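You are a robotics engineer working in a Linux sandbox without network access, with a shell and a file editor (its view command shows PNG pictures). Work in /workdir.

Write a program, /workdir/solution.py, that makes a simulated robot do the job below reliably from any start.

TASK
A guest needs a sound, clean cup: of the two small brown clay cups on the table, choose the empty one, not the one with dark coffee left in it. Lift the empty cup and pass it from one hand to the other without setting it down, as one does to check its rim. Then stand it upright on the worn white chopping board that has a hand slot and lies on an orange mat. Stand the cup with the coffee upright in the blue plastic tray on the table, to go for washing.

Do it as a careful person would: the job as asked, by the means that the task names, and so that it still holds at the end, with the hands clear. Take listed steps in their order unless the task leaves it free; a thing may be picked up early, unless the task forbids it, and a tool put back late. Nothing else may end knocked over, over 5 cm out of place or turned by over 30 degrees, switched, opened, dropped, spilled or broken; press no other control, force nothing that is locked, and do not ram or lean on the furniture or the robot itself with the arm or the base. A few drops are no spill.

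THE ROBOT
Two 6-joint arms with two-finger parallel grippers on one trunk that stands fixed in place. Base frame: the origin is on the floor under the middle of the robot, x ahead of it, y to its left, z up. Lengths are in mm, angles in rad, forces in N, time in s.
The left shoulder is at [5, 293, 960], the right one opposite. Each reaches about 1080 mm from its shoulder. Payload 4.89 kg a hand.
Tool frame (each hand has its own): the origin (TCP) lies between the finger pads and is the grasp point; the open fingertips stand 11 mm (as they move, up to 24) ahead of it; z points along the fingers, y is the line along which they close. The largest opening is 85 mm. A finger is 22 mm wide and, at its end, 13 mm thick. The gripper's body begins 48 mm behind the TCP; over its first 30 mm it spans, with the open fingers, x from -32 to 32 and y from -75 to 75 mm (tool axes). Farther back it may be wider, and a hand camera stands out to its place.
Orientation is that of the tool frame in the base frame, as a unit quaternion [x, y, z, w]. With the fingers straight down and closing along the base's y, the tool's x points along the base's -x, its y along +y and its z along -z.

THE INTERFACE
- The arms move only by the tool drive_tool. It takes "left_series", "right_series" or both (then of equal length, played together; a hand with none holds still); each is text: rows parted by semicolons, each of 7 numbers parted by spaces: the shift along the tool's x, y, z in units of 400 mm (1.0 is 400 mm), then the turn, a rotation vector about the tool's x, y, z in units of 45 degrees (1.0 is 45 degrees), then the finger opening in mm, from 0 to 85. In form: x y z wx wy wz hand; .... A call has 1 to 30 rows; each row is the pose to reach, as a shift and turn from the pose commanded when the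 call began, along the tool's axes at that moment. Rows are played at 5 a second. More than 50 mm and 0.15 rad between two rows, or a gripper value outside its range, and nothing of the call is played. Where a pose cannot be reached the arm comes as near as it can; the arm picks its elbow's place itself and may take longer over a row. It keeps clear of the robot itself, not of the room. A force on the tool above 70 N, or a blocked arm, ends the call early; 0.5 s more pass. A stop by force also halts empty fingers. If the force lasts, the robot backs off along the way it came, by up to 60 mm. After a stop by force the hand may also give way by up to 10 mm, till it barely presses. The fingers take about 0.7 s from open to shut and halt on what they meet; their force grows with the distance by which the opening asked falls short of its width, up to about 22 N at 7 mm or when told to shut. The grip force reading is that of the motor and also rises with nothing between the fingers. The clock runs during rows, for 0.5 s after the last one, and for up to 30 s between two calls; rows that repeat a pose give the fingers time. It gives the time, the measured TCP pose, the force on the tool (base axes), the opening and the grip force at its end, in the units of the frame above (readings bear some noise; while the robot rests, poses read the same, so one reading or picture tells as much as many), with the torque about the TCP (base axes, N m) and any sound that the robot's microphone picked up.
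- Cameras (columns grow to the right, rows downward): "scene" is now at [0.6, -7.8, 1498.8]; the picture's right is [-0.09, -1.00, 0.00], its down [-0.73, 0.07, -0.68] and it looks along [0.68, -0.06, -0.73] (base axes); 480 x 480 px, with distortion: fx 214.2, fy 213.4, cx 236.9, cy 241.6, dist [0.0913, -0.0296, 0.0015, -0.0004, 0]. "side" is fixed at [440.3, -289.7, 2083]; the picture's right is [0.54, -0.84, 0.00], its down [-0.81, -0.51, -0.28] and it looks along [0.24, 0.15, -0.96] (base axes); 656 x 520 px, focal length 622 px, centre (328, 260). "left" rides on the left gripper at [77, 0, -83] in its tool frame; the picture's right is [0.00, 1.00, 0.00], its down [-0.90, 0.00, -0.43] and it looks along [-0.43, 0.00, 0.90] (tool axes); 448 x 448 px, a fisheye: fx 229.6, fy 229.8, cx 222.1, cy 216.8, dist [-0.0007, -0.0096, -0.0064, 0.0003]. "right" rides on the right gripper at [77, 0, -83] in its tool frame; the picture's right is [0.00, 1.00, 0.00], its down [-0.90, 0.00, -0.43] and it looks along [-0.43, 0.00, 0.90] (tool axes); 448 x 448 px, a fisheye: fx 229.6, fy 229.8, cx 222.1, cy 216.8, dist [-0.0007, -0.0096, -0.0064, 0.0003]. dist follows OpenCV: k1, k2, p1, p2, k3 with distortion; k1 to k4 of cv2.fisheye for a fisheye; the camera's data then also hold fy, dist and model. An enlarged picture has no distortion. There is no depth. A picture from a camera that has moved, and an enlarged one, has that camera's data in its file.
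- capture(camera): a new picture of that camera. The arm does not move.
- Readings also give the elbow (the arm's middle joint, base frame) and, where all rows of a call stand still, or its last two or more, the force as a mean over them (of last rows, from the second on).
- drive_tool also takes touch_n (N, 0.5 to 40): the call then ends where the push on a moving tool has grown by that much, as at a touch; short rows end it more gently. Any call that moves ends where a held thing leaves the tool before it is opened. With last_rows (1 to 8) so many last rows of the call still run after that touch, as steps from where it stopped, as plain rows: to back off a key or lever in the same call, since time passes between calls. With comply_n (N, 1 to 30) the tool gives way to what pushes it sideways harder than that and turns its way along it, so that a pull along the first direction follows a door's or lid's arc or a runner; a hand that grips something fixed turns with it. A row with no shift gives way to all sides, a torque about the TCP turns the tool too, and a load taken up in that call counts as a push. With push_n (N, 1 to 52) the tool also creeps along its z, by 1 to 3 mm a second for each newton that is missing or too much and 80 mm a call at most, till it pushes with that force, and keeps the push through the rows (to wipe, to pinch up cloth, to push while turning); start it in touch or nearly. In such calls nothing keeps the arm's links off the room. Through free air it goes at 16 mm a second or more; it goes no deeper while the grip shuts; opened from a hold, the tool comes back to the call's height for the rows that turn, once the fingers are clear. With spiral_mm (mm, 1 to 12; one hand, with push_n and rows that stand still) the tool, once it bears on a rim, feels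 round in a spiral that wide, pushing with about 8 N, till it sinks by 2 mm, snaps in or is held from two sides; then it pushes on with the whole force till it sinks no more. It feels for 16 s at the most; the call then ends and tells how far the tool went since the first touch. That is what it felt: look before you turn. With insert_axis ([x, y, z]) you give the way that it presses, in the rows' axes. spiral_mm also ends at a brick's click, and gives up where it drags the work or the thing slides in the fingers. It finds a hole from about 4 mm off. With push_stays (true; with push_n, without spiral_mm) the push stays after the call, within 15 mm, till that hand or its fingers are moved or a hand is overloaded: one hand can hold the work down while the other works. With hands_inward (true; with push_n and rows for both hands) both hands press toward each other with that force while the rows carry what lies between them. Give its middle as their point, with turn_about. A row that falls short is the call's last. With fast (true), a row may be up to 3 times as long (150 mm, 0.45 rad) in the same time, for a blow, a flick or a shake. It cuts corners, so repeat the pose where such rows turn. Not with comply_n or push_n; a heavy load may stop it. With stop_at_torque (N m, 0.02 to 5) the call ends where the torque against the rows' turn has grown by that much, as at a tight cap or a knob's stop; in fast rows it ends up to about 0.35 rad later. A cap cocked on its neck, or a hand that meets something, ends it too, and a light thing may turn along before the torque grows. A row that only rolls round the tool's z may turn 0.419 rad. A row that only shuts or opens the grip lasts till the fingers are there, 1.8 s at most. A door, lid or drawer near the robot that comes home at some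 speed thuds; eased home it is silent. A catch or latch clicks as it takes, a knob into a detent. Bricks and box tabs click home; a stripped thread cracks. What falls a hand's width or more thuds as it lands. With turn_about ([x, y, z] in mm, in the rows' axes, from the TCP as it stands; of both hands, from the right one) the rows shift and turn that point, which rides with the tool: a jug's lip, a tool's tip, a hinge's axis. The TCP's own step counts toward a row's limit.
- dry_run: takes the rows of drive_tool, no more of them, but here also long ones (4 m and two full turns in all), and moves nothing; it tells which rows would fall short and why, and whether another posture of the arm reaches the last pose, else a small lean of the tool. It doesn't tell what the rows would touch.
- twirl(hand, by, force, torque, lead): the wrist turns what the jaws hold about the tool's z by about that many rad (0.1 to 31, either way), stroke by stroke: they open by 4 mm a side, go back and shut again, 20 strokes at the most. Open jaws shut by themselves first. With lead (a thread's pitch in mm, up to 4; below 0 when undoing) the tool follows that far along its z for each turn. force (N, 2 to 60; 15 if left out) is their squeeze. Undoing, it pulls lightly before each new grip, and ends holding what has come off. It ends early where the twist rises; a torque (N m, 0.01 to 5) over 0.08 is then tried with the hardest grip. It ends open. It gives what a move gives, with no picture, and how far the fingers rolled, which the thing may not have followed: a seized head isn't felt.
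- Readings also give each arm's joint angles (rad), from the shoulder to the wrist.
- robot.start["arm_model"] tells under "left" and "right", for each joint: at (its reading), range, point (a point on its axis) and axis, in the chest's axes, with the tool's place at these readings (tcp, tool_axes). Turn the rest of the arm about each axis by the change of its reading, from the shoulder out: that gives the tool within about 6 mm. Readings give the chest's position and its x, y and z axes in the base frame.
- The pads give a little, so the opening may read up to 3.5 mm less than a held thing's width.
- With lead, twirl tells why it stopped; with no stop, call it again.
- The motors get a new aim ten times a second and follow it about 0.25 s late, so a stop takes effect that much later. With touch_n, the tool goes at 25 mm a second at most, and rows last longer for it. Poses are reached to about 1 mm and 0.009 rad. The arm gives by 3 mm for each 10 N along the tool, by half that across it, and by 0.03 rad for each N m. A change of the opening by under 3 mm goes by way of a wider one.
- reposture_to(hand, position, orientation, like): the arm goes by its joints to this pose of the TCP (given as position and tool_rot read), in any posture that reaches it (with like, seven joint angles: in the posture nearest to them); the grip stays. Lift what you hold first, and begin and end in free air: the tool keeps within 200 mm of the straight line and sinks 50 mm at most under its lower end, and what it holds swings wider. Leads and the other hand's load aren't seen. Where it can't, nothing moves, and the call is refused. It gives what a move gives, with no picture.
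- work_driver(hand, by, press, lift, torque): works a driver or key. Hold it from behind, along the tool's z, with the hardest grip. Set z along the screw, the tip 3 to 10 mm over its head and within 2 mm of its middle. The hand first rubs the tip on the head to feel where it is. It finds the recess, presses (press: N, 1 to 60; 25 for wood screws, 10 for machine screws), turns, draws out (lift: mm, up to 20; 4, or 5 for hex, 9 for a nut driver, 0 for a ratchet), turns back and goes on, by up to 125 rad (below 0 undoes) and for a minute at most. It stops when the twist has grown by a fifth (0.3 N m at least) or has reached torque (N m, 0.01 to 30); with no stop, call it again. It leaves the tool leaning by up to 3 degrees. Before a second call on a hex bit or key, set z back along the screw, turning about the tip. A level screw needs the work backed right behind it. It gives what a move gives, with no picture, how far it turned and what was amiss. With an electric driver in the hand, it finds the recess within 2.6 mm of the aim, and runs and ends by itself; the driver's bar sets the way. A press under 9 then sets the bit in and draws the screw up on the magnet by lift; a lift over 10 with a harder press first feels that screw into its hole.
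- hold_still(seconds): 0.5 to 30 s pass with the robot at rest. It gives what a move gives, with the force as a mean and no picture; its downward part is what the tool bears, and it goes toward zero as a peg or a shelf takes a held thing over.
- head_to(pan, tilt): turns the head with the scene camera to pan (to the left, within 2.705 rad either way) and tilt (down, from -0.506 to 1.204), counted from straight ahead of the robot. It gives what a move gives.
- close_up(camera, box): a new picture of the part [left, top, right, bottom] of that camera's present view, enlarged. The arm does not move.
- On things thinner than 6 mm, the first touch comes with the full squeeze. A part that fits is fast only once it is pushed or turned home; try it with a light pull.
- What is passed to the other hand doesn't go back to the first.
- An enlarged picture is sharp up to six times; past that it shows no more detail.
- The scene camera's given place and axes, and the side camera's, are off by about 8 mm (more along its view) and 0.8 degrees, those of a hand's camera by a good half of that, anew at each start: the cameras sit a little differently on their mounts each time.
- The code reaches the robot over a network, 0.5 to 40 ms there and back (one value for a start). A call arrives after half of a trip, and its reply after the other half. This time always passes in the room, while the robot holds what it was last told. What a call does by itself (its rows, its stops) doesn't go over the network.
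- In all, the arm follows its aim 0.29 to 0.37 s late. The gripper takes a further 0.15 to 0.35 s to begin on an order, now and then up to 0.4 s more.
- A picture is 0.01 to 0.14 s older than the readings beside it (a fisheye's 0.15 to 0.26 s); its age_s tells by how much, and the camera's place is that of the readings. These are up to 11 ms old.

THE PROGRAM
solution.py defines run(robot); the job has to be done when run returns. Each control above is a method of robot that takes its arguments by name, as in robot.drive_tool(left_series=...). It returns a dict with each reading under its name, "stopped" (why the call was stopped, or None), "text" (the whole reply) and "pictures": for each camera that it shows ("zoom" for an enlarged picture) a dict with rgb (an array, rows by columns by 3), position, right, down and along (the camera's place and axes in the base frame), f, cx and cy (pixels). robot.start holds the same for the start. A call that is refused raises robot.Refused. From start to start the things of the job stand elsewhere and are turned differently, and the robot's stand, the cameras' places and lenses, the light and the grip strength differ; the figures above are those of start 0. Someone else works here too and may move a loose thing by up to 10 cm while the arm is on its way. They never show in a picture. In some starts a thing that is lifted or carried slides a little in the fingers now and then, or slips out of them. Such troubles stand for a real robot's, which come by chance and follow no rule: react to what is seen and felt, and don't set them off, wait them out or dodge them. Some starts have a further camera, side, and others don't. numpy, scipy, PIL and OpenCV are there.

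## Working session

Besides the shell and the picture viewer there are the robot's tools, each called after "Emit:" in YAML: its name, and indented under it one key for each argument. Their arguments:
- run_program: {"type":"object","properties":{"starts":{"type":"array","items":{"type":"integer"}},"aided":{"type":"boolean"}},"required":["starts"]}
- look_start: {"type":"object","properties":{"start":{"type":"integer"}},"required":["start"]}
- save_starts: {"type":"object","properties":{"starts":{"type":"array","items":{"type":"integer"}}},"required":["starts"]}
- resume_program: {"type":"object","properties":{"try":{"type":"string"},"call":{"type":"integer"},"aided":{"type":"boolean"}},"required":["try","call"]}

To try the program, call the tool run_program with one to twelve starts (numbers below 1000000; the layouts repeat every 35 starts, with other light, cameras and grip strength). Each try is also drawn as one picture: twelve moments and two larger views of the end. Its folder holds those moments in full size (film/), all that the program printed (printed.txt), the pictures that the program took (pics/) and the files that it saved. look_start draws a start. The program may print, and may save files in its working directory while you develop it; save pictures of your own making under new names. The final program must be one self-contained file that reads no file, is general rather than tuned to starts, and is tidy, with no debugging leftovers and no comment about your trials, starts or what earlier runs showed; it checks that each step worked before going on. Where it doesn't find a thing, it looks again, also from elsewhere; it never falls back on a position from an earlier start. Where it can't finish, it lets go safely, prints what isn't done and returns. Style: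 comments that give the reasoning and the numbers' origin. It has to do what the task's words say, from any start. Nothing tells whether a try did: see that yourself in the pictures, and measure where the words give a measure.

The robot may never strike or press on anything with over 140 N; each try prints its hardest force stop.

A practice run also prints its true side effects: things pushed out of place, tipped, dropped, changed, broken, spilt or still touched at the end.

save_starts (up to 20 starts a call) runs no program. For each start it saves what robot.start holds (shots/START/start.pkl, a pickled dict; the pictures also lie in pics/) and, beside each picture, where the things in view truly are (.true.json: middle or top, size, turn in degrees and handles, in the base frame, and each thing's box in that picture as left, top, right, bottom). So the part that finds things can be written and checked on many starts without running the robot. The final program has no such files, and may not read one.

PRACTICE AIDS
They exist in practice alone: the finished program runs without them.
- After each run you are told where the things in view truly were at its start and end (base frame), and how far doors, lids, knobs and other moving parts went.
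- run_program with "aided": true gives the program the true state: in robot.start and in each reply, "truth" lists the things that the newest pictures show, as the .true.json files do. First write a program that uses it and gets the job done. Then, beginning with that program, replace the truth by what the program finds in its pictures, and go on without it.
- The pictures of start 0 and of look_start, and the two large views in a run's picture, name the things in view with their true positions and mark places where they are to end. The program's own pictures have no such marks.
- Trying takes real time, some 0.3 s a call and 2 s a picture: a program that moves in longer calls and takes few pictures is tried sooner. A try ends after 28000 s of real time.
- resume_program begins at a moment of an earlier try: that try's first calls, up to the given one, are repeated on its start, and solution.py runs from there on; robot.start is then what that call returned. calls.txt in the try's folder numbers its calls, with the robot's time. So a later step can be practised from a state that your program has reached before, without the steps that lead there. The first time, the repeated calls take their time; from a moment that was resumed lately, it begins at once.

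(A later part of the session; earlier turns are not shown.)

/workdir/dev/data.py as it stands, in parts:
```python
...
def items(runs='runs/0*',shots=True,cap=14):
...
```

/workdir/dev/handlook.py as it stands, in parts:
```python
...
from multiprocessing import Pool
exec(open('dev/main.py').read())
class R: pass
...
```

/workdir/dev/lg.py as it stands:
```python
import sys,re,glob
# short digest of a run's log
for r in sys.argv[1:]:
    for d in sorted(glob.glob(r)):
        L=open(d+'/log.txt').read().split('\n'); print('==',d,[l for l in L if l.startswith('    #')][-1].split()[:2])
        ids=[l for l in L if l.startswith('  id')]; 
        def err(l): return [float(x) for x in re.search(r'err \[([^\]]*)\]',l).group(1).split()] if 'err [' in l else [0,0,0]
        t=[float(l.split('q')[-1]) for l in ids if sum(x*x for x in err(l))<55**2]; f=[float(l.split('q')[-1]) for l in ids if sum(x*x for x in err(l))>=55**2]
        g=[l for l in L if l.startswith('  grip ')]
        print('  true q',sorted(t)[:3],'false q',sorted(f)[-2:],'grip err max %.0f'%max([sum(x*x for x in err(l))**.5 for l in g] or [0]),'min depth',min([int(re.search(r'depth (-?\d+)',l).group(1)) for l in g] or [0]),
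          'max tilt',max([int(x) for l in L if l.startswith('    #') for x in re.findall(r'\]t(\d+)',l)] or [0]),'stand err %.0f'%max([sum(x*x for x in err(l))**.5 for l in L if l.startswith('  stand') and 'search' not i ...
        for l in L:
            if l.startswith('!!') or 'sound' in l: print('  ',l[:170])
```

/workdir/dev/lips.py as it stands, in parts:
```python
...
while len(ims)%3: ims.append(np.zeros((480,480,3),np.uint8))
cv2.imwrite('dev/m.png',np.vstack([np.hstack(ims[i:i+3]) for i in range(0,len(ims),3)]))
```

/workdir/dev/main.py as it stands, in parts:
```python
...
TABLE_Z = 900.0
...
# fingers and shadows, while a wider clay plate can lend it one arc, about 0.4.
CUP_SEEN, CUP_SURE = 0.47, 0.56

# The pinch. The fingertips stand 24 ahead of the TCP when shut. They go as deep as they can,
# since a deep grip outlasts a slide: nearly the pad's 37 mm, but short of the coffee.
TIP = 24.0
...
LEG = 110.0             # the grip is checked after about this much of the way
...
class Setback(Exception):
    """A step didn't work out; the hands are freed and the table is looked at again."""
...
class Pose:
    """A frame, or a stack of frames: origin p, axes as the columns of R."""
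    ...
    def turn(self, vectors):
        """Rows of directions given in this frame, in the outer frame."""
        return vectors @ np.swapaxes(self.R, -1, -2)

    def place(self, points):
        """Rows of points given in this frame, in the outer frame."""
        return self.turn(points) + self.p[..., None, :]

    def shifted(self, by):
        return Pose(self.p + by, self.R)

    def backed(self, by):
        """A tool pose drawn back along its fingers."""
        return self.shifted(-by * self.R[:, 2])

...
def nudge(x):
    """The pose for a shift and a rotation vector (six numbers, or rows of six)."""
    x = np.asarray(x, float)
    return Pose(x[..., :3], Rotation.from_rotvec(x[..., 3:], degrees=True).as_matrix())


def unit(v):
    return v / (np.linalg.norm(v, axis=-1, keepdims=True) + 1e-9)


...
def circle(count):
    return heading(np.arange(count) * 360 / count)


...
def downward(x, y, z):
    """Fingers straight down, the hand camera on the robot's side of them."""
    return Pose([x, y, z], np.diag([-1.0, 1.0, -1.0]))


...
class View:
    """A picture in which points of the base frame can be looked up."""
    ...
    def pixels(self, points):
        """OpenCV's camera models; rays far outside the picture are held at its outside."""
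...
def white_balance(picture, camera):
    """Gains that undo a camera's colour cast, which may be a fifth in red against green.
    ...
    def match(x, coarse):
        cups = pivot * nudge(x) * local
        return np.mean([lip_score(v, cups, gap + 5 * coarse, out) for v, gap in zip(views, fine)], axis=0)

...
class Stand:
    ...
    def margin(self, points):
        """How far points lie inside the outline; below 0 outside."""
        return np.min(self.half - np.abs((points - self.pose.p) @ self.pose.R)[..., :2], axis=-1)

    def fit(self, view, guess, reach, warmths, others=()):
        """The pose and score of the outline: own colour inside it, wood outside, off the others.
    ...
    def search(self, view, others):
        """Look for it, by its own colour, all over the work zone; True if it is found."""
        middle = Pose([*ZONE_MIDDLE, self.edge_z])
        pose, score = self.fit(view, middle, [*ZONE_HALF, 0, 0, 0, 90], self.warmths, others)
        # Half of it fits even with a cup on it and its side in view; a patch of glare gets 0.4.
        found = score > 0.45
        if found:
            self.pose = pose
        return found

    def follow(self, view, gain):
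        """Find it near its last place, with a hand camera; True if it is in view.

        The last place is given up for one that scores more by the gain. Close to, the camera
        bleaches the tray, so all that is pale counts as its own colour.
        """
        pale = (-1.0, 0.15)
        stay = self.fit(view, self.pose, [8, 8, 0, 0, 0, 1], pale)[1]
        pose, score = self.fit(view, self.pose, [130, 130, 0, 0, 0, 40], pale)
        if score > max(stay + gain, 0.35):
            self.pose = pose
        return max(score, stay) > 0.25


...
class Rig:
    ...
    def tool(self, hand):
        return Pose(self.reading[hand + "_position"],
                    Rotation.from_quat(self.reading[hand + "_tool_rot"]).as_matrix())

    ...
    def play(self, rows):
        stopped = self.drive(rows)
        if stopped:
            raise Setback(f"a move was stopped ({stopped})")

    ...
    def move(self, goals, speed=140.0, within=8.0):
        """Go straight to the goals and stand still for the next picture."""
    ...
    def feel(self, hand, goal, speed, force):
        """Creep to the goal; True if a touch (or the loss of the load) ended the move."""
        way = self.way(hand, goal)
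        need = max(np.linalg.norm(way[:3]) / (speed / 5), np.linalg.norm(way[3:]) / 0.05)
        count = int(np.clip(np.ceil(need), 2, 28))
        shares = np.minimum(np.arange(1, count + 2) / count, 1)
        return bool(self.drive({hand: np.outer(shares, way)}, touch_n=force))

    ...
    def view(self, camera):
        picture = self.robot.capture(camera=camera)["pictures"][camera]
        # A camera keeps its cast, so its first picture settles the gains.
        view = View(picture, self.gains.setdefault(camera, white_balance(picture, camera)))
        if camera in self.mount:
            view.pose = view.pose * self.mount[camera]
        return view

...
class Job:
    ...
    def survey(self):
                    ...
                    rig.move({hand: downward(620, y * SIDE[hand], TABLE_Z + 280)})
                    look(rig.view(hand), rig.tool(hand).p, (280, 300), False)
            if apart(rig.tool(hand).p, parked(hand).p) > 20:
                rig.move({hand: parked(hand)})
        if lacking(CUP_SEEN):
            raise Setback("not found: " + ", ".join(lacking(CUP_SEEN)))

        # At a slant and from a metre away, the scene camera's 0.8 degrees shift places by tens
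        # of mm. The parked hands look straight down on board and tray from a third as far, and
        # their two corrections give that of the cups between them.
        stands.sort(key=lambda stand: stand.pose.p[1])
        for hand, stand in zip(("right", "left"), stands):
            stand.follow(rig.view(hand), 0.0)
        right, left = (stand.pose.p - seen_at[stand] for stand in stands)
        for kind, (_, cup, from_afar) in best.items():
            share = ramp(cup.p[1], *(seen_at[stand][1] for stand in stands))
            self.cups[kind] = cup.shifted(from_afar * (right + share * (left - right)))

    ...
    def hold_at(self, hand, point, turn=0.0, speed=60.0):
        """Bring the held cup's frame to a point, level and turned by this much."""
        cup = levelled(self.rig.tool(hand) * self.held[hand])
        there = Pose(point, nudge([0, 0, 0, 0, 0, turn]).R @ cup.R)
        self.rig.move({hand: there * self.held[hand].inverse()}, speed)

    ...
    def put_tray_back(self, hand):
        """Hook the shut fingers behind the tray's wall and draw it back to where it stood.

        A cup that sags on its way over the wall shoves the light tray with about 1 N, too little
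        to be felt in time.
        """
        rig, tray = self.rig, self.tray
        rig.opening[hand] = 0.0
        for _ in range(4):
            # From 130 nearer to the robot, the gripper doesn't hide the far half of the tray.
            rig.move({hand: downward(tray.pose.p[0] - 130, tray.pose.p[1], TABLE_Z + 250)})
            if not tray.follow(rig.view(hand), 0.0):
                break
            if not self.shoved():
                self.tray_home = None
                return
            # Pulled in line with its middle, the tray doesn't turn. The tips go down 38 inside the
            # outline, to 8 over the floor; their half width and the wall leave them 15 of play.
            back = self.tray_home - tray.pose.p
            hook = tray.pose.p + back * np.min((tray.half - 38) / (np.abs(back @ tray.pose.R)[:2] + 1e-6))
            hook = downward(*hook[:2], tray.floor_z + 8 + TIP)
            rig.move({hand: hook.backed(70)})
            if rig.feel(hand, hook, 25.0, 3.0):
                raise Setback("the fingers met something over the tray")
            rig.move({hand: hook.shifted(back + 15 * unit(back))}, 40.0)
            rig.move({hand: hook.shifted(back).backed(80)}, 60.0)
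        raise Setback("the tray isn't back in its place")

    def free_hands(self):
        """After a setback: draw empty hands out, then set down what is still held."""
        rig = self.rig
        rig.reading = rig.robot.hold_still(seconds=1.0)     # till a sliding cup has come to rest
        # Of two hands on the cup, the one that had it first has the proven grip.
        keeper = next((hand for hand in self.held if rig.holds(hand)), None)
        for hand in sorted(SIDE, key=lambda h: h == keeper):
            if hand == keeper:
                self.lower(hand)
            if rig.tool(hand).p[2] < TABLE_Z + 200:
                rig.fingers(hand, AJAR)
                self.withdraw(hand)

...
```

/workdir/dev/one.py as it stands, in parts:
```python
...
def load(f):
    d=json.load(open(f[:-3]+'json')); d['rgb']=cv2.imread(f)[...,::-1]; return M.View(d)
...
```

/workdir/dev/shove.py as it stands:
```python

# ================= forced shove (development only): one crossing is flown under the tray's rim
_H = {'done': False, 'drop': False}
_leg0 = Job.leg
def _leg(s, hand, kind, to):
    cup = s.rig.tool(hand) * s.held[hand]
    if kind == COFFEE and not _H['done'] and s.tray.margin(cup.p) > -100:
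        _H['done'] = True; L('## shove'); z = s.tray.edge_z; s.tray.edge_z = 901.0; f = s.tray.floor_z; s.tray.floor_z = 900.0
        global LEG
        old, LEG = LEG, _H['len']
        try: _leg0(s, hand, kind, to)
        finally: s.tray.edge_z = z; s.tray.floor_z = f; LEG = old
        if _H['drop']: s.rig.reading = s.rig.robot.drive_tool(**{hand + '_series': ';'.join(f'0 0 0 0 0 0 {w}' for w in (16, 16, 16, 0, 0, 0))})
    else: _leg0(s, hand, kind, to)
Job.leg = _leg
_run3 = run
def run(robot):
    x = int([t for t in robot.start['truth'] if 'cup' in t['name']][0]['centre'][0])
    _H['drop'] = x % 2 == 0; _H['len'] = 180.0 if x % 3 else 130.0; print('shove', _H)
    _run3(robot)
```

```bash
cd /workdir; grep -c '## shove' runs/028_*/log.txt; awk '/## shove/{f=1} f' runs/028_start3152/log.txt | grep -v '  id \|board' | cut -c1-135 | head -90
```

```text
runs/028_start1050/log.txt:1
runs/028_start112/log.txt:1
runs/028_start130/log.txt:1
runs/028_start3152/log.txt:1
## shove
    #74 t115.9 r[ 729 -294  966] w6.5 g44 F[-0.3  0.9 -2.9] [770, 420, 937]t0 [778, -293, 940]t1   
    #75 t119.9 r[ 729 -294  966] w5.9 g43 F[-0.5 -0.4  0.7] [770, 420, 937]t0 [781, -293, 929]t1   
  grip right 1 err [-4.5  1.5  4. ] tilt 3.1/1 depth 18 ['0.47', '0.74']
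  stand tray [ 817.7 -366.8  929. ] err [ 53.7 126.2] q0.31 0.13
    #77 t123.0 r[ 728 -294  975] w5.9 g43 F[-0.1  0.1 -2.9] [770, 420, 937]t0 [782, -294, 942]t2   
    #78 t125.5 r[ 768 -368  975] w5.9 g43 F[-0.4  0.5 -3.8] [770, 420, 937]t0 [822, -368, 942]t2   
  grip right 1 err [-4.9  2.9  3.5] tilt 1.8/2 depth 18 ['0.73', '0.79']
  stand tray [ 817.7 -366.8  929. ] err [ 57.7 194.2] q0.24 -0.11
!! deliver the tray isn't under the coffee cup
> free_hands
    #80 t128.0  [770, 420, 937]t0 [822, -368, 942]t3   
> lower right
    #81 t130.6 r[ 769 -368  960] w5.5 g43 F[ 0.   0.4 -0.8] [770, 420, 937]t0 [823, -369, 927]t3 touch stopped in row 10 (right hand): 
    #82 t133.1 r[ 768 -368  960] w32.1 g0 F[-0.4  0.8 -0.7] [770, 420, 937]t0 [824, -369, 926]t0   
    #83 t135.5 r[ 739 -366 1031] w32.1 g0 F[-0.3 -0.5 -0.9] [770, 420, 937]t0 [824, -369, 926]t0   
> survey
    #84 t140.4 l[ 540  540 1150] w31.5 g0 F[ 0.5 -0.2  0. ] r[ 541 -540 1151] w32.1 g0 F[-0.3 -0.6  0.6] [770, 420, 937]t0 [824, -369, 
    #85 t141.4  [770, 420, 937]t0 [824, -369, 926]t0   
  stand tray [ 742.1 -563.3  929. ] err [-16.9   2.7] q0.78 search
  stand tray [ 747.7 -573.6  929. ] err [-11.3  -7.6] q0.53 0.46
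  surveyed [('empty cup', 'err [-43.7 -30.2   0. ] tilt 0.0/0'), ('coffee cup', 'err [-22.   -3.1   0. ] tilt 0.0/0')]
> pick right coffee cup 0.0 15.0
  bearing -180
    #92 t148.6 r[ 715 -373 1054] w32.1 g0 F[0.4 0.  1. ] [770, 420, 937]t0 [824, -369, 926]t0   
    #94 t150.7 r[ 759 -368  998] w32.1 g0 F[ 0.1 -0.4 -0.1] [770, 420, 937]t0 [824, -369, 926]t0   
> take right
    #96 t154.4 r[ 774 -369  951] w32.1 g0 F[-0.8 -0.3  0.4] [770, 420, 937]t0 [824, -369, 926]t0 touch  
    #97 t155.9 r[ 774 -369  951] w32.1 g0 F[-0.2 -1.2  0. ] [770, 420, 937]t0 [824, -369, 926]t0   
    #98 t158.2 r[ 774 -369  951] w5.8 g43 F[0.8 0.4 0.6] [770, 420, 937]t0 [824, -369, 926]t0   
    #99 t160.2 r[ 774 -369  995] w5.8 g43 F[-0.1  1.1 -2. ] [770, 420, 937]t0 [824, -369, 970]t0   
  grip right 1 err [-1.2  0.5 -0. ] tilt 0.3/0 depth 23 ['0.74', '0.73']
> deliver right coffee cup
  grip right 1 err [-1.2  0.5 -0. ] tilt 0.3/0 depth 23 ['0.78', '0.75']
  stand tray [ 747.7 -573.6  929. ] err [-11.3  -7.6] q0.26 0.18
    #102 t163.5 r[ 730 -370  996] w5.8 g43 F[-0.2  0.8 -3.8] [770, 420, 937]t0 [779, -369, 970]t0   
  grip right 1 err [-0.8 -0.2  0.4] tilt 0.3/0 depth 23 ['0.79', '0.68']
  stand tray [ 747.7 -573.6  929. ] err [-11.3  -7.6] q0.28 0.22
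    #104 t167.5 r[ 708 -514  970] w5.8 g43 F[-0.7 -0.5 -3.1] [770, 420, 937]t0 [757, -514, 945]t0   
  grip right 1 err [-1.1 -0.1 -0.2] tilt 0.3/0 depth 23 ['0.94', '0.96']
  stand tray [ 747.7 -573.6  929. ] err [-11.3  -7.6] q0.56 0.49
    #106 t170.3 r[ 700 -574  970] w5.8 g43 F[ 0.1 -0.3 -2.7] [770, 420, 937]t0 [749, -574, 945]t0   
  grip right 1 err [-1.1  0.4 -0. ] tilt 0.3/0 depth 23 ['0.96', '0.95']
  stand tray [ 767.1 -566.8  929. ] err [ 8.1 -0.8] q0.57 0.44
> lower right
    #108 t173.6 r[ 699 -575  955] w5.8 g43 F[-0.7 -1.6 -2.3] [770, 420, 937]t0 [748, -574, 930]t0 touch stopped in row 10 (right hand):
    #109 t175.8 r[ 699 -575  955] w32.2 g0 F[-0.4 -0.1  0.4] [770, 420, 937]t0 [748, -574, 930]t0   
    #110 t178.3 r[ 673 -574 1028] w32.2 g0 F[ 0.1 -0.3  0.1] [770, 420, 937]t0 [748, -574, 930]t0   
> survey
    #112 t183.7 l[ 540  540 1150] w31.5 g0 F[-0.3  0.7 -0.2] r[ 541 -540 1151] w32.2 g0 F[0.5 0.3 1. ] [770, 420, 937]t0 [748, -574, 93
    #113 t184.7  [770, 420, 937]t0 [748, -574, 930]t0   
  stand tray [ 741.2 -556.6  929. ] err [-17.8   9.4] q0.73 search
  stand tray [ 749.6 -567.6  929. ] err [-9.4 -1.6] q0.51 0.41
  surveyed [('empty cup', 'err [-42.8 -33.2   0. ] tilt 0.0/0'), ('coffee cup', 'err [-9.7 -3.1  0. ] tilt 0.0/0')]
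> put_tray_back right
    #119 t188.8 r[ 619 -568 1149] w0.0 g36 F[-1.  -0.4  0.1] [770, 420, 937]t0 [748, -574, 930]t0   
  stand tray [ 755.8 -562.4  929. ] err [-3.2  3.6] q0.70 0.68
    #121 t192.3 r[ 793 -447 1008] w0.0 g35 F[0.5 0.4 0.3] [770, 420, 937]t0 [748, -574, 930]t0   
    #122 t196.2 r[ 792 -447  935] w0.0 g35 F[-0.4 -0.5 -0.2] [770, 420, 937]t0 [748, -574, 930]t0 touch  
    #123 t202.9 r[ 858 -236  937] w0.0 g35 F[-1.3 -2.9  0.7] [770, 420, 937]t0 [755, -381, 930]t0   
    #124 t205.4 r[ 855 -250 1015] w0.0 g36 F[-0.8  0.4  0.6] [770, 420, 937]t0 [755, -381, 930]t0   
    #125 t209.4 r[ 625 -563 1149] w0.0 g35 F[ 0.7  1.5 -0.4] [770, 420, 937]t0 [755, -381, 930]t0   
  stand tray [ 795.1 -436.3  929. ] err [ 30.1 -63.3] q0.36 0.12
    #127 t213.5 r[ 834 -314 1006] w0.0 g35 F[ 0.6  0.4 -0.1] [770, 420, 937]t0 [755, -381, 930]t0   
    #128 t217.2 r[ 834 -313  936] w0.0 g35 F[ 0.9 -0.2 -1.1] [770, 420, 937]t0 [755, -381, 930]t0 touch  
    #129 t220.4 r[ 863 -230  937] w0.0 g35 F[-2.  -3.   3.9] [770, 420, 937]t0 [755, -376, 930]t0   
    #130 t223.0 r[ 858 -243 1014] w0.0 g36 F[ 0.3 -0.5  0. ] [770, 420, 937]t0 [755, -375, 930]t0   
    #131 t226.3 r[ 665 -436 1151] w0.0 g36 F[ 0.2 -0.4  0. ] [770, 420, 937]t0 [755, -375, 930]t0   
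  stand tray [ 757.4 -364.2  929. ] err [-7.6  2.8] q0.79 0.18
    #133 t230.0 r[ 864 -368 1005] w0.0 g36 F[ 0.8  0.6 -0.2] [770, 420, 937]t0 [755, -375, 930]t0   
    #134 t233.7 r[ 864 -369  936] w0.0 g35 F[ 0.  -0.4  0.8] [770, 420, 937]t0 [755, -375, 930]t0 touch  
    #135 t236.8 r[ 936 -373  936] w0.0 g35 F[-14.4  -2.2   3.1] [770, 420, 937]t0 [800, -396, 930]t0   
    #136 t239.3 r[ 927 -370 1015] w0.0 g35 F[ 0.2 -0.8 -0.3] [770, 420, 937]t0 [798, -396, 930]t0   
    #137 t242.8 r[ 628 -364 1151] w0.0 g36 F[-0.6  0.  -0.4] [770, 420, 937]t0 [798, -396, 930]t0   
  stand tray [ 799.6 -382.5  929. ] err [-7.4  3.5] q0.63 0.35
> survey
    #139 t245.8 l[ 540  539 1150] w31.5 g0 F[ 0.   0.5 -0.1] r[ 539 -541 1148] w0.0 g36 F[-0.2 -0.5  0.5] [770, 420, 937]t0 [798, -396,
    #140 t246.8  [770, 420, 937]t0 [798, -396, 930]t0   
  stand tray [ 782.9 -376.4  929. ] err [-24.1   9.6] q0.74 search
  stand tray [ 782.9 -376.4  929. ] err [-24.1   9.6] q0.51 0.51
  surveyed [('empty cup', 'err [-43.5 -28.7   0. ] tilt 0.0/0'), ('coffee cup', 'err [-22.8   7.    0. ] tilt 0.0/0')]
```

```bash
cd /workdir; python3 - <<'E'
import glob,re,numpy as np
rows=[]
for d in sorted(glob.glob('runs/01[3-7]_*')+glob.glob('runs/02[78]_*')):
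    ctx=None; last={}
    for l in open(d+'/log.txt'):
        if l.startswith('> '): ctx=l.split()[1]
        if l.startswith('## shove'): break
        m=re.match(r'  stand (\w+).*?\[([^\]]*)\] err \[([^\]]*)\] q(\S+) (\S+)',l)
        if m:
            e=np.hypot(*map(float,m.group(3).split()))
            if m.group(5)!='search':
                rows.append((d[5:],ctx,m.group(1),m.group(2)!=last[m.group(1)][0],float(m.group(4)),float(m.group(5)),round(last[m.group(1)][1]),round(e)))
            last[m.group(1)]=(m.group(2),e)
print('adopted in deliver'); [print(r) for r in rows if r[1]=='deliver' and r[3]]
print('survey worst',sorted([r for r in rows if r[1]=='survey'],key=lambda r:-r[7])[:6])
E
awk '/put_tray_back/{f=1} f' runs/028_start130/log.txt | grep -v '  id \|board' | cut -c1-135 | head -24
```

```text
adopted in deliver
('014_start21', 'deliver', 'tray', True, 0.6, 0.49, 9, 6)
('014_start23', 'deliver', 'tray', True, 0.59, 0.47, 15, 13)
('015_start30', 'deliver', 'tray', True, 0.53, 0.43, 7, 10)
('015_start31', 'deliver', 'tray', True, 0.56, 0.38, 19, 7)
('016_start37', 'deliver', 'tray', True, 0.58, 0.43, 14, 6)
('016_start43', 'deliver', 'tray', True, 0.53, 0.41, 5, 7)
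('027_start3152', 'deliver', 'tray', True, 0.38, 0.23, 20, 15)
('028_start3152', 'deliver', 'tray', True, 0.37, 0.22, 19, 68)
survey worst [('028_start3152', 'survey', 'chopping', True, 0.55, 0.28, 33, 48), ('027_start3152', 'survey', 'chopping', True, 0.56, 0.31, 39, 46), ('027_start3152', 'survey', 'chopping', True, 0.54, 0.34, 39, 45), ('016_start44', 'survey', 'tray', False, 0.67, 0.69, 29, 29), ('016_start39', 'survey', 'tray', False, 0.61, 0.61, 26, 26), ('027_start107', 'survey', 'tray', False, 0.53, 0.54, 26, 26)]
> put_tray_back right
    #144 t216.9 r[ 568 -681 1150] w0.0 g29 F[-1.1 -0.2  0. ] [726, 335, 937]t0 [695, -671, 930]t0   
  stand tray [ 669.1 -682.7  929. ] err [-27.9 -16.7] q0.45 0.41
    #146 t219.8 r[ 681 -574 1007] w0.0 g29 F[-0.7  0.7 -0.7] [726, 335, 937]t0 [695, -671, 930]t0   
    #147 t223.7 r[ 681 -576  936] w0.0 g29 F[-0.6  0.6 -0.9] [726, 335, 937]t0 [695, -671, 930]t0 touch  
    #148 t230.3 r[ 708 -355  936] w0.0 g29 F[ 0.3 -1.8  1.1] [726, 335, 937]t0 [704, -496, 930]t0   
    #149 t231.7 r[ 710 -345  937] w0.0 g28 F[-0.9 -2.6  2.2] [726, 335, 937]t0 [703, -486, 930]t0   
    #150 t234.1 r[ 707 -360 1016] w0.0 g29 F[-0.3 -0.1  0.6] [726, 335, 937]t0 [703, -486, 930]t0   
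    #151 t238.0 r[ 537 -681 1149] w0.0 g29 F[0.  0.  0.3] [726, 335, 937]t0 [703, -486, 930]t0   
  stand tray [ 723.9 -557.1  929. ] err [ 17.9 -75.1] q0.36 -0.13
    #153 t241.8 r[ 678 -415 1007] w0.0 g29 F[ 0.2  0.  -0.4] [726, 335, 937]t0 [703, -486, 930]t0   
    #154 t245.1 r[ 678 -415  952] w0.0 g29 F[-0.4 -0.3  0.6] [726, 335, 937]t0 [703, -487, 930]t0 touch stopped in row 14 (right hand):
!! put_tray_back the fingers met something over the tray
> free_hands
    #155 t246.6  [726, 335, 937]t0 [703, -487, 930]t0   
    #156 t249.0 r[ 678 -415  953] w32.2 g0 F[-0.4  0.1  0.8] [726, 335, 937]t0 [705, -493, 930]t0   
    #157 t251.4 r[ 678 -416 1030] w32.2 g0 F[ 0.1 -0.1 -0.1] [726, 335, 937]t0 [705, -493, 930]t0   
> survey
    #158 t254.1 l[ 540  540 1151] w31.5 g0 F[-0.1  0.6  0.5] r[ 538 -540 1150] w32.2 g0 F[ 0.1 -0.2 -0.6] [726, 335, 937]t0 [705, -493,
    #159 t255.1  [726, 335, 937]t0 [705, -493, 930]t0   
  stand tray [ 701.7 -487.8  929. ] err [-4.3 -5.8] q0.61 search
  stand tray [ 701.7 -487.8  929. ] err [-4.3 -5.8] q0.61 0.65
  surveyed [('empty cup', 'err [ 1.2 11.5  0. ] tilt 0.0/0'), ('coffee cup', 'err [-0.2  1.1  0. ] tilt 0.0/0')]
```

```bash
cd /workdir; cat > dev/stands.py <<'E'
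# draws the true (green) and fitted (red) outline of the nearer stand in logged hand pictures
import sys,pickle,cv2; sys.path.insert(0,'dev')
import main as M, numpy as np
class R: start={}
ims=[]
for f in sys.argv[1:]:
    p,s=pickle.load(open(f,'rb')); cam=s['cam']; v=M.View(p,M.white_balance(p,cam)); j=M.Job(R); v.pose=v.pose*M.Pose(*s['mount'][cam])
    st=j.tray if cam=='right' else j.board
    t=[t for t in s['truth'] if st.name in t['name'] and 'wood' not in t['name']][0]; c=t.get('centre',t.get('top'))
    true=M.Pose([*c[:2],st.edge_z],M.nudge([0,0,0,0,0,t['yaw']]).R); im=np.ascontiguousarray(v.rgb.clip(0,255).astype(np.uint8)[...,::-1])
    pose,q=st.fit(v,true.shifted([20,-15,0]),[130,130,0,0,0,40],(-1,.15))
    k=np.linspace(-1,1,20); e=np.array([(a,b,0) for a in(-1,1) for b in k]+[(b,a,0) for a in(-1,1) for b in k])*[*st.half,0]
    for P,col in((true,(0,200,0)),(pose,(0,0,255))):
        for u,w in zip(*v.pixels(P.place(e))): cv2.circle(im,(int(u),int(w)),1,col,-1)
    cv2.putText(im,f'{f[9:]} {q:.2f} {(pose.p-true.p)[:2].round()}',(3,14),0,.45,(0,255,0),1); ims.append(im)
while len(ims)%3: ims.append(np.zeros_like(ims[0]))
cv2.imwrite('dev/m.png',np.vstack([np.hstack(ims[i:i+3]) for i in range(0,len(ims),3)]))
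E
python3 dev/stands.py runs/028_start130/p145_right.pkl runs/028_start3152/p120_right.pkl runs/028_start3152/p132_right.pkl
```

```text
(no output)
```

View /workdir/dev/m.png

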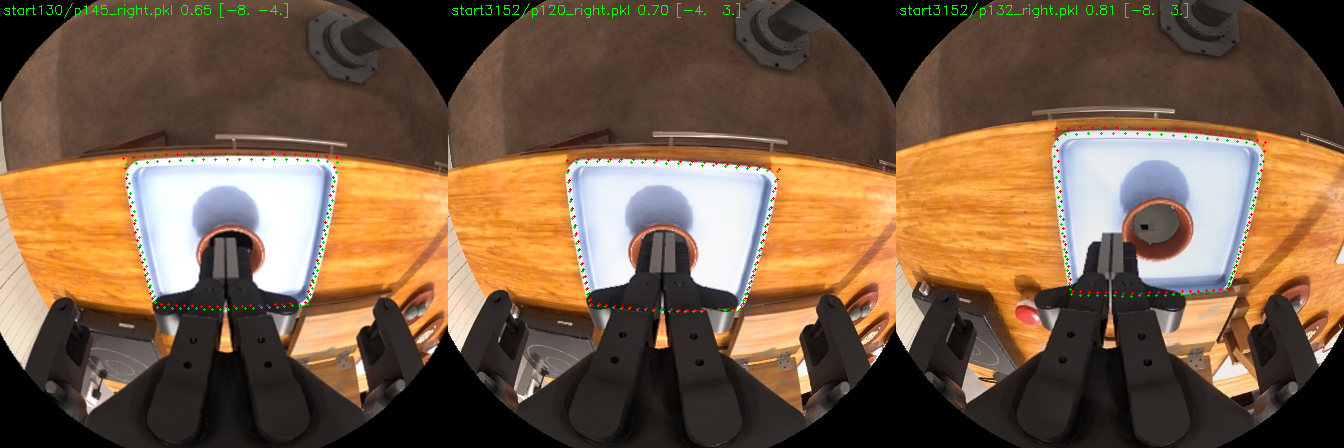

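```bash
cd /workdir; python3 - <<'E'
s=open('dev/main.py').read()
def rep(a,b):
    global s
    assert s.count(a)==1,(s.count(a),a); s=s.replace(a,b)
rep('''        # Half of it fits even with a cup on it and its side in view; a patch of glare gets 0.4.
        found = score > 0.45
        if found:
            self.pose = pose
        return found
''','''        if score > STAND_SEEN:
            self.pose = pose
        return score > STAND_SEEN
''')
rep('''CUP_SEEN, CUP_SURE = 0.47, 0.56
''','''CUP_SEEN, CUP_SURE = 0.47, 0.56
# Likewise half of the board or the tray fits with a cup on it; glare or a mere glimpse gets 0.4.
STAND_SEEN = 0.45
''')
rep('''        pose, score = self.fit(view, self.pose, [130, 130, 0, 0, 0, 40], pale)
        if score > max(stay + gain, 0.35):
''','''        pose, score = self.fit(view, self.pose, [130, 130, 0, 0, 0, 90], pale)
        if score > max(stay + gain, STAND_SEEN):
''')
rep('''        # of mm. The parked hands look straight down on board and tray from a third as far, and
        # their two corrections give that of the cups between them.
        stands.sort(key=lambda stand: stand.pose.p[1])
        for hand, stand in zip(("right", "left"), stands):
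            stand.follow(rig.view(hand), 0.0)
''','''        # of mm. So the hands look down on board and tray from a third as far (60 short of their
        # middles, to spare reach), and their two corrections give that of the cups between them.
        stands.sort(key=lambda stand: stand.pose.p[1])
        under = dict(zip(("right", "left"), stands))
        rig.move({hand: downward(s.pose.p[0] - 60, s.pose.p[1], TABLE_Z + 240) for hand, s in under.items()})
        for hand, stand in under.items():
            stand.follow(rig.view(hand), 0.0)
''')
a=s.index("        rig, tray = self.rig, self.tray\n        rig.opening[hand] = 0.0"); b=s.index("    def free_hands(self):")
s=s[:a]+'''        rig, tray = self.rig, self.tray
        # Pulled in line with its middle, the tray doesn't turn. The tips go down 38 inside the
        # outline, to 8 over the floor; their half width and the wall leave them 15 of play.
        back = self.tray_home - tray.pose.p
        hook = tray.pose.p + back * np.min((tray.half - 38) / (np.abs(back @ tray.pose.R)[:2] + 1e-6))
        hook = downward(*hook[:2], tray.floor_z + 8 + TIP)
        rig.opening[hand] = 0.0
        rig.move({hand: hook.backed(70)})
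        if rig.feel(hand, hook, 25.0, 3.0):
            raise Setback("the fingers met something over the tray")
        # With the cup in it the tray drags with 3 N; at 10 it has run into something.
        blocked = rig.feel(hand, hook.shifted(back + 15 * unit(back)), 25.0, 10.0)
        rig.move({hand: rig.tool(hand).shifted(-15 * unit(back)).backed(80)}, 60.0)
        if blocked:
            raise Setback("the tray met something on its way back")

'''+s[b:]
open('dev/main.py','w').write(s)
s=open('dev/shove.py').read()
rep("s.tray.margin(cup.p) > -100:","s.tray.margin(cup.p) > -100 and to[1] < cup.p[1] - 100:")
rep("        global LEG\n","        s.hold_at(hand, [*cup.p[:2], 960.0])\n        global LEG\n")
open('dev/shove.py','w').write(s)
E
cat dev/main.py dev/debug.py dev/shove.py > solution.py; python3 -c "import solution"
```

```text
(no output)
```

Emit:
run_program:
  starts: [112,1050,153,3152]
  aided: true

```text
start 112: the program ran to its end; ended at 218 s after 130 calls; force stops 0; side effects: none; picture: runs/029_start112/film.png
truly, at the start (base frame, mm): clay salsa cup middle [604.0, 45.0, 926.0], turned -42.0 degrees; worn chopping board top [724.0, 373.0, 911.0], turned -93.0 degrees; clay salsa cup middle [797.0, -23.0, 926.0], turned -107.0 degrees; plastic tray middle [685.0, -361.0, 914.0], turned -1.0 degrees
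truly, at the end (base frame, mm): clay salsa cup middle [725.0, 375.0, 937.0], turned 32.0 degrees; worn chopping board top [724.0, 373.0, 911.0], turned -93.0 degrees; clay salsa cup middle [668.0, -365.0, 930.0], turned -105.0 degrees; plastic tray middle [682.0, -364.0, 914.0], turned -3.0 degrees; worn chopping board middle [724.0, 373.0, 906.0], turned -93.0 degrees; non-slip mat middle [758.0, 488.0, 901.0], turned -85.0 degrees; fourth table drawer middle [734.0, -515.0, 782.0], slid to 0.0 (shut 0.0, open 330.0); second table drawer middle [734.0, 635.0, 782.0], slid to 0.0 (shut 0.0, open 330.0); tortilla press lever middle [970.0, -151.0, 1170.0], turned to 112.0 degrees (shut -1.0, open 112.0); tortilla press middle [970.0, -371.0, 967.0], turned -90.0 degrees
truly, parts that move: fourth table drawer slides from 0 (shut) to 330 (open) mm: 0 at the start, 0 to 0 on the way, 0 at the end; second table drawer slides from 0 (shut) to 330 (open) mm: 0 at the start, 0 to 0 on the way, 0 at the end; kitchen timer dial turns from 0 (shut) to 355 (open) degrees: 0 at the start, 0 to 0 on the way, 0 at the end; tortilla press lever turns from -1 (shut) to 112 (open) degrees: 112 at the start, 112 to 112 on the way, 112 at the end; third table drawer slides from 0 (shut) to 330 (open) mm: 0 at the start, 0 to 0 on the way, 0 at the end; kitchen scale tare button slides from 0 (shut) to 2 (open) mm: -0 at the start, -0 to -0 on the way, -0 at the end
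shove {'done': False, 'drop': True, 'len': 180.0}
Done.

start 1050: the program ran to its end; ended at 135 s after 88 calls; force stops 0; side effects: none; picture: runs/029_start1050/film.png
truly, at the start (base frame, mm): clay salsa cup middle [651.0, -51.0, 926.0], turned -130.0 degrees; worn chopping board top [724.0, 323.0, 911.0], turned -93.0 degrees; clay salsa cup middle [779.0, -209.0, 926.0], turned -175.0 degrees; plastic tray middle [700.0, -460.0, 914.0], turned -90.0 degrees; worn chopping board middle [724.0, 323.0, 906.0], turned -93.0 degrees; tortilla press lever middle [970.0, -201.0, 1170.0], turned to 112.0 degrees (shut -1.0, open 112.0); non-slip mat middle [758.0, 438.0, 901.0], turned -85.0 degrees
truly, at the end (base frame, mm): clay salsa cup middle [726.0, 322.0, 937.0], turned -51.0 degrees; worn chopping board top [724.0, 323.0, 911.0], turned -93.0 degrees; clay salsa cup middle [693.0, -462.0, 930.0], turned -171.0 degrees; plastic tray middle [700.0, -460.0, 914.0], turned -90.0 degrees; worn chopping board middle [724.0, 323.0, 906.0], turned -93.0 degrees; non-slip mat middle [758.0, 438.0, 901.0], turned -85.0 degrees; fourth table drawer middle [734.0, -565.0, 782.0], slid to 0.0 (shut 0.0, open 330.0); tortilla press middle [970.0, -421.0, 967.0], turned -90.0 degrees; kitchen timer dial middle [910.0, -720.0, 948.0], turned to 0.0 degrees (shut 0.0, open 355.0); tortilla press lever middle [970.0, -201.0, 1170.0], turned to 112.0 degrees (shut -1.0, open 112.0); kitchen timer middle [910.0, -720.0, 917.0], turned -90.0 degrees; second table drawer middle [734.0, 585.0, 782.0], slid to 0.0 (shut 0.0, open 330.0)
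truly, parts that move: tortilla press lever turns from -1 (shut) to 112 (open) degrees: 112 at the start, 112 to 112 on the way, 112 at the end; fourth table drawer slides from 0 (shut) to 330 (open) mm: 0 at the start, 0 to 0 on the way, 0 at the end; second table drawer slides from 0 (shut) to 330 (open) mm: 0 at the start, 0 to 0 on the way, 0 at the end; kitchen timer dial turns from 0 (shut) to 355 (open) degrees: 0 at the start, 0 to 0 on the way, 0 at the end; third table drawer slides from 0 (shut) to 330 (open) mm: 0 at the start, 0 to 0 on the way, 0 at the end
shove {'done': False, 'drop': False, 'len': 130.0}
Done.

start 153: the program ran to its end; ended at 145 s after 92 calls; force stops 0; side effects: none; picture: runs/029_start153/film.png
truly, at the start (base frame, mm): clay salsa cup middle [596.0, 29.0, 926.0], turned -134.0 degrees; worn chopping board top [674.0, 373.0, 911.0], turned -93.0 degrees; clay salsa cup middle [696.0, -169.0, 926.0], turned 23.0 degrees; plastic tray middle [645.0, -502.0, 914.0], turned 92.0 degrees; tortilla press lever middle [920.0, -151.0, 1170.0], turned to 112.0 degrees (shut -1.0, open 112.0); fourth table drawer middle [684.0, -515.0, 782.0], slid to 0.0 (shut 0.0, open 330.0); tortilla press middle [920.0, -371.0, 967.0], turned -90.0 degrees
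truly, at the end (base frame, mm): clay salsa cup middle [688.0, 386.0, 937.0], turned -60.0 degrees; worn chopping board top [674.0, 373.0, 911.0], turned -93.0 degrees; clay salsa cup middle [638.0, -505.0, 930.0], turned 28.0 degrees; plastic tray middle [645.0, -502.0, 914.0], turned 92.0 degrees; worn chopping board middle [674.0, 373.0, 906.0], turned -93.0 degrees; non-slip mat middle [708.0, 488.0, 901.0], turned -85.0 degrees; kitchen timer dial middle [860.0, -670.0, 948.0], turned to 0.0 degrees (shut 0.0, open 355.0); fourth table drawer middle [684.0, -515.0, 782.0], slid to 0.0 (shut 0.0, open 330.0); kitchen timer middle [860.0, -670.0, 917.0], turned -90.0 degrees; tortilla press middle [920.0, -371.0, 967.0], turned -90.0 degrees; second table drawer middle [684.0, 635.0, 782.0], slid to 0.0 (shut 0.0, open 330.0)
truly, parts that move: tortilla press lever turns from -1 (shut) to 112 (open) degrees: 112 at the start, 112 to 112 on the way, 112 at the end; fourth table drawer slides from 0 (shut) to 330 (open) mm: 0 at the start, 0 to 0 on the way, 0 at the end; kitchen timer dial turns from 0 (shut) to 355 (open) degrees: 0 at the start, 0 to 0 on the way, 0 at the end; second table drawer slides from 0 (shut) to 330 (open) mm: 0 at the start, 0 to 0 on the way, 0 at the end; third table drawer slides from 0 (shut) to 330 (open) mm: 0 at the start, 0 to 0 on the way, 0 at the end
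shove {'done': False, 'drop': True, 'len': 180.0}
Done.

start 3152: the program ran to its end; ended at 219 s after 131 calls; force stops 0; side effects: none; picture: runs/029_start3152/film.png
truly, at the start (base frame, mm): clay salsa cup middle [648.0, 65.0, 926.0], turned 26.0 degrees; worn chopping board top [774.0, 423.0, 911.0], turned -93.0 degrees; clay salsa cup middle [679.0, -117.0, 926.0], turned 118.0 degrees; plastic tray middle [750.0, -360.0, 914.0], turned -90.0 degrees; worn chopping board middle [774.0, 423.0, 906.0], turned -93.0 degrees
truly, at the end (base frame, mm): clay salsa cup middle [778.0, 423.0, 937.0], turned 95.0 degrees; worn chopping board top [774.0, 423.0, 911.0], turned -93.0 degrees; clay salsa cup middle [733.0, -363.0, 930.0], turned 119.0 degrees; plastic tray middle [738.0, -360.0, 914.0], turned -84.0 degrees; worn chopping board middle [774.0, 423.0, 906.0], turned -93.0 degrees; non-slip mat middle [808.0, 538.0, 901.0], turned -85.0 degrees; fourth table drawer middle [784.0, -465.0, 782.0], slid to 0.0 (shut 0.0, open 330.0); tortilla press middle [1020.0, -321.0, 967.0], turned -90.0 degrees; tortilla press lever middle [1020.0, -101.0, 1170.0], turned to 112.0 degrees (shut -1.0, open 112.0); kitchen timer dial middle [960.0, -620.0, 948.0], turned to 0.0 degrees (shut 0.0, open 355.0)
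truly, parts that move: fourth table drawer slides from 0 (shut) to 330 (open) mm: 0 at the start, 0 to 0 on the way, 0 at the end; second table drawer slides from 0 (shut) to 330 (open) mm: 0 at the start, 0 to 0 on the way, 0 at the end; tortilla press lever turns from -1 (shut) to 112 (open) degrees: 112 at the start, 112 to 112 on the way, 112 at the end; kitchen timer dial turns from 0 (shut) to 355 (open) degrees: 0 at the start, 0 to 0 on the way, 0 at the end; third table drawer slides from 0 (shut) to 330 (open) mm: 0 at the start, 0 to 0 on the way, 0 at the end
shove {'done': False, 'drop': True, 'len': 130.0}
Done.
```

```bash
cd /workdir && cp dev/main.py solution.py && wc dev/main.py && python3 dev/lg.py 'runs/029_*' | cut -c1-220 | head -80
```

```text
  922  6136 45246 dev/main.py
== runs/029_start1050 ['#86', 't134.1']
  true q [0.64, 0.66, 0.75] false q [0.41, 0.51] grip err max 3 min depth 24 max tilt 3 stand err 12
== runs/029_start112 ['#128', 't217.9']
  true q [0.66, 0.76, 0.78] false q [0.37, 0.44] grip err max 8 min depth 23 max tilt 2 stand err 183
== runs/029_start153 ['#90', 't144.8']
  true q [0.65, 0.76, 0.81] false q [0.19, 0.4] grip err max 4 min depth 12 max tilt 4 stand err 18
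== runs/029_start3152 ['#129', 't218.4']
  true q [0.67, 0.81, 0.81] false q [] grip err max 5 min depth 17 max tilt 3 stand err 197
```

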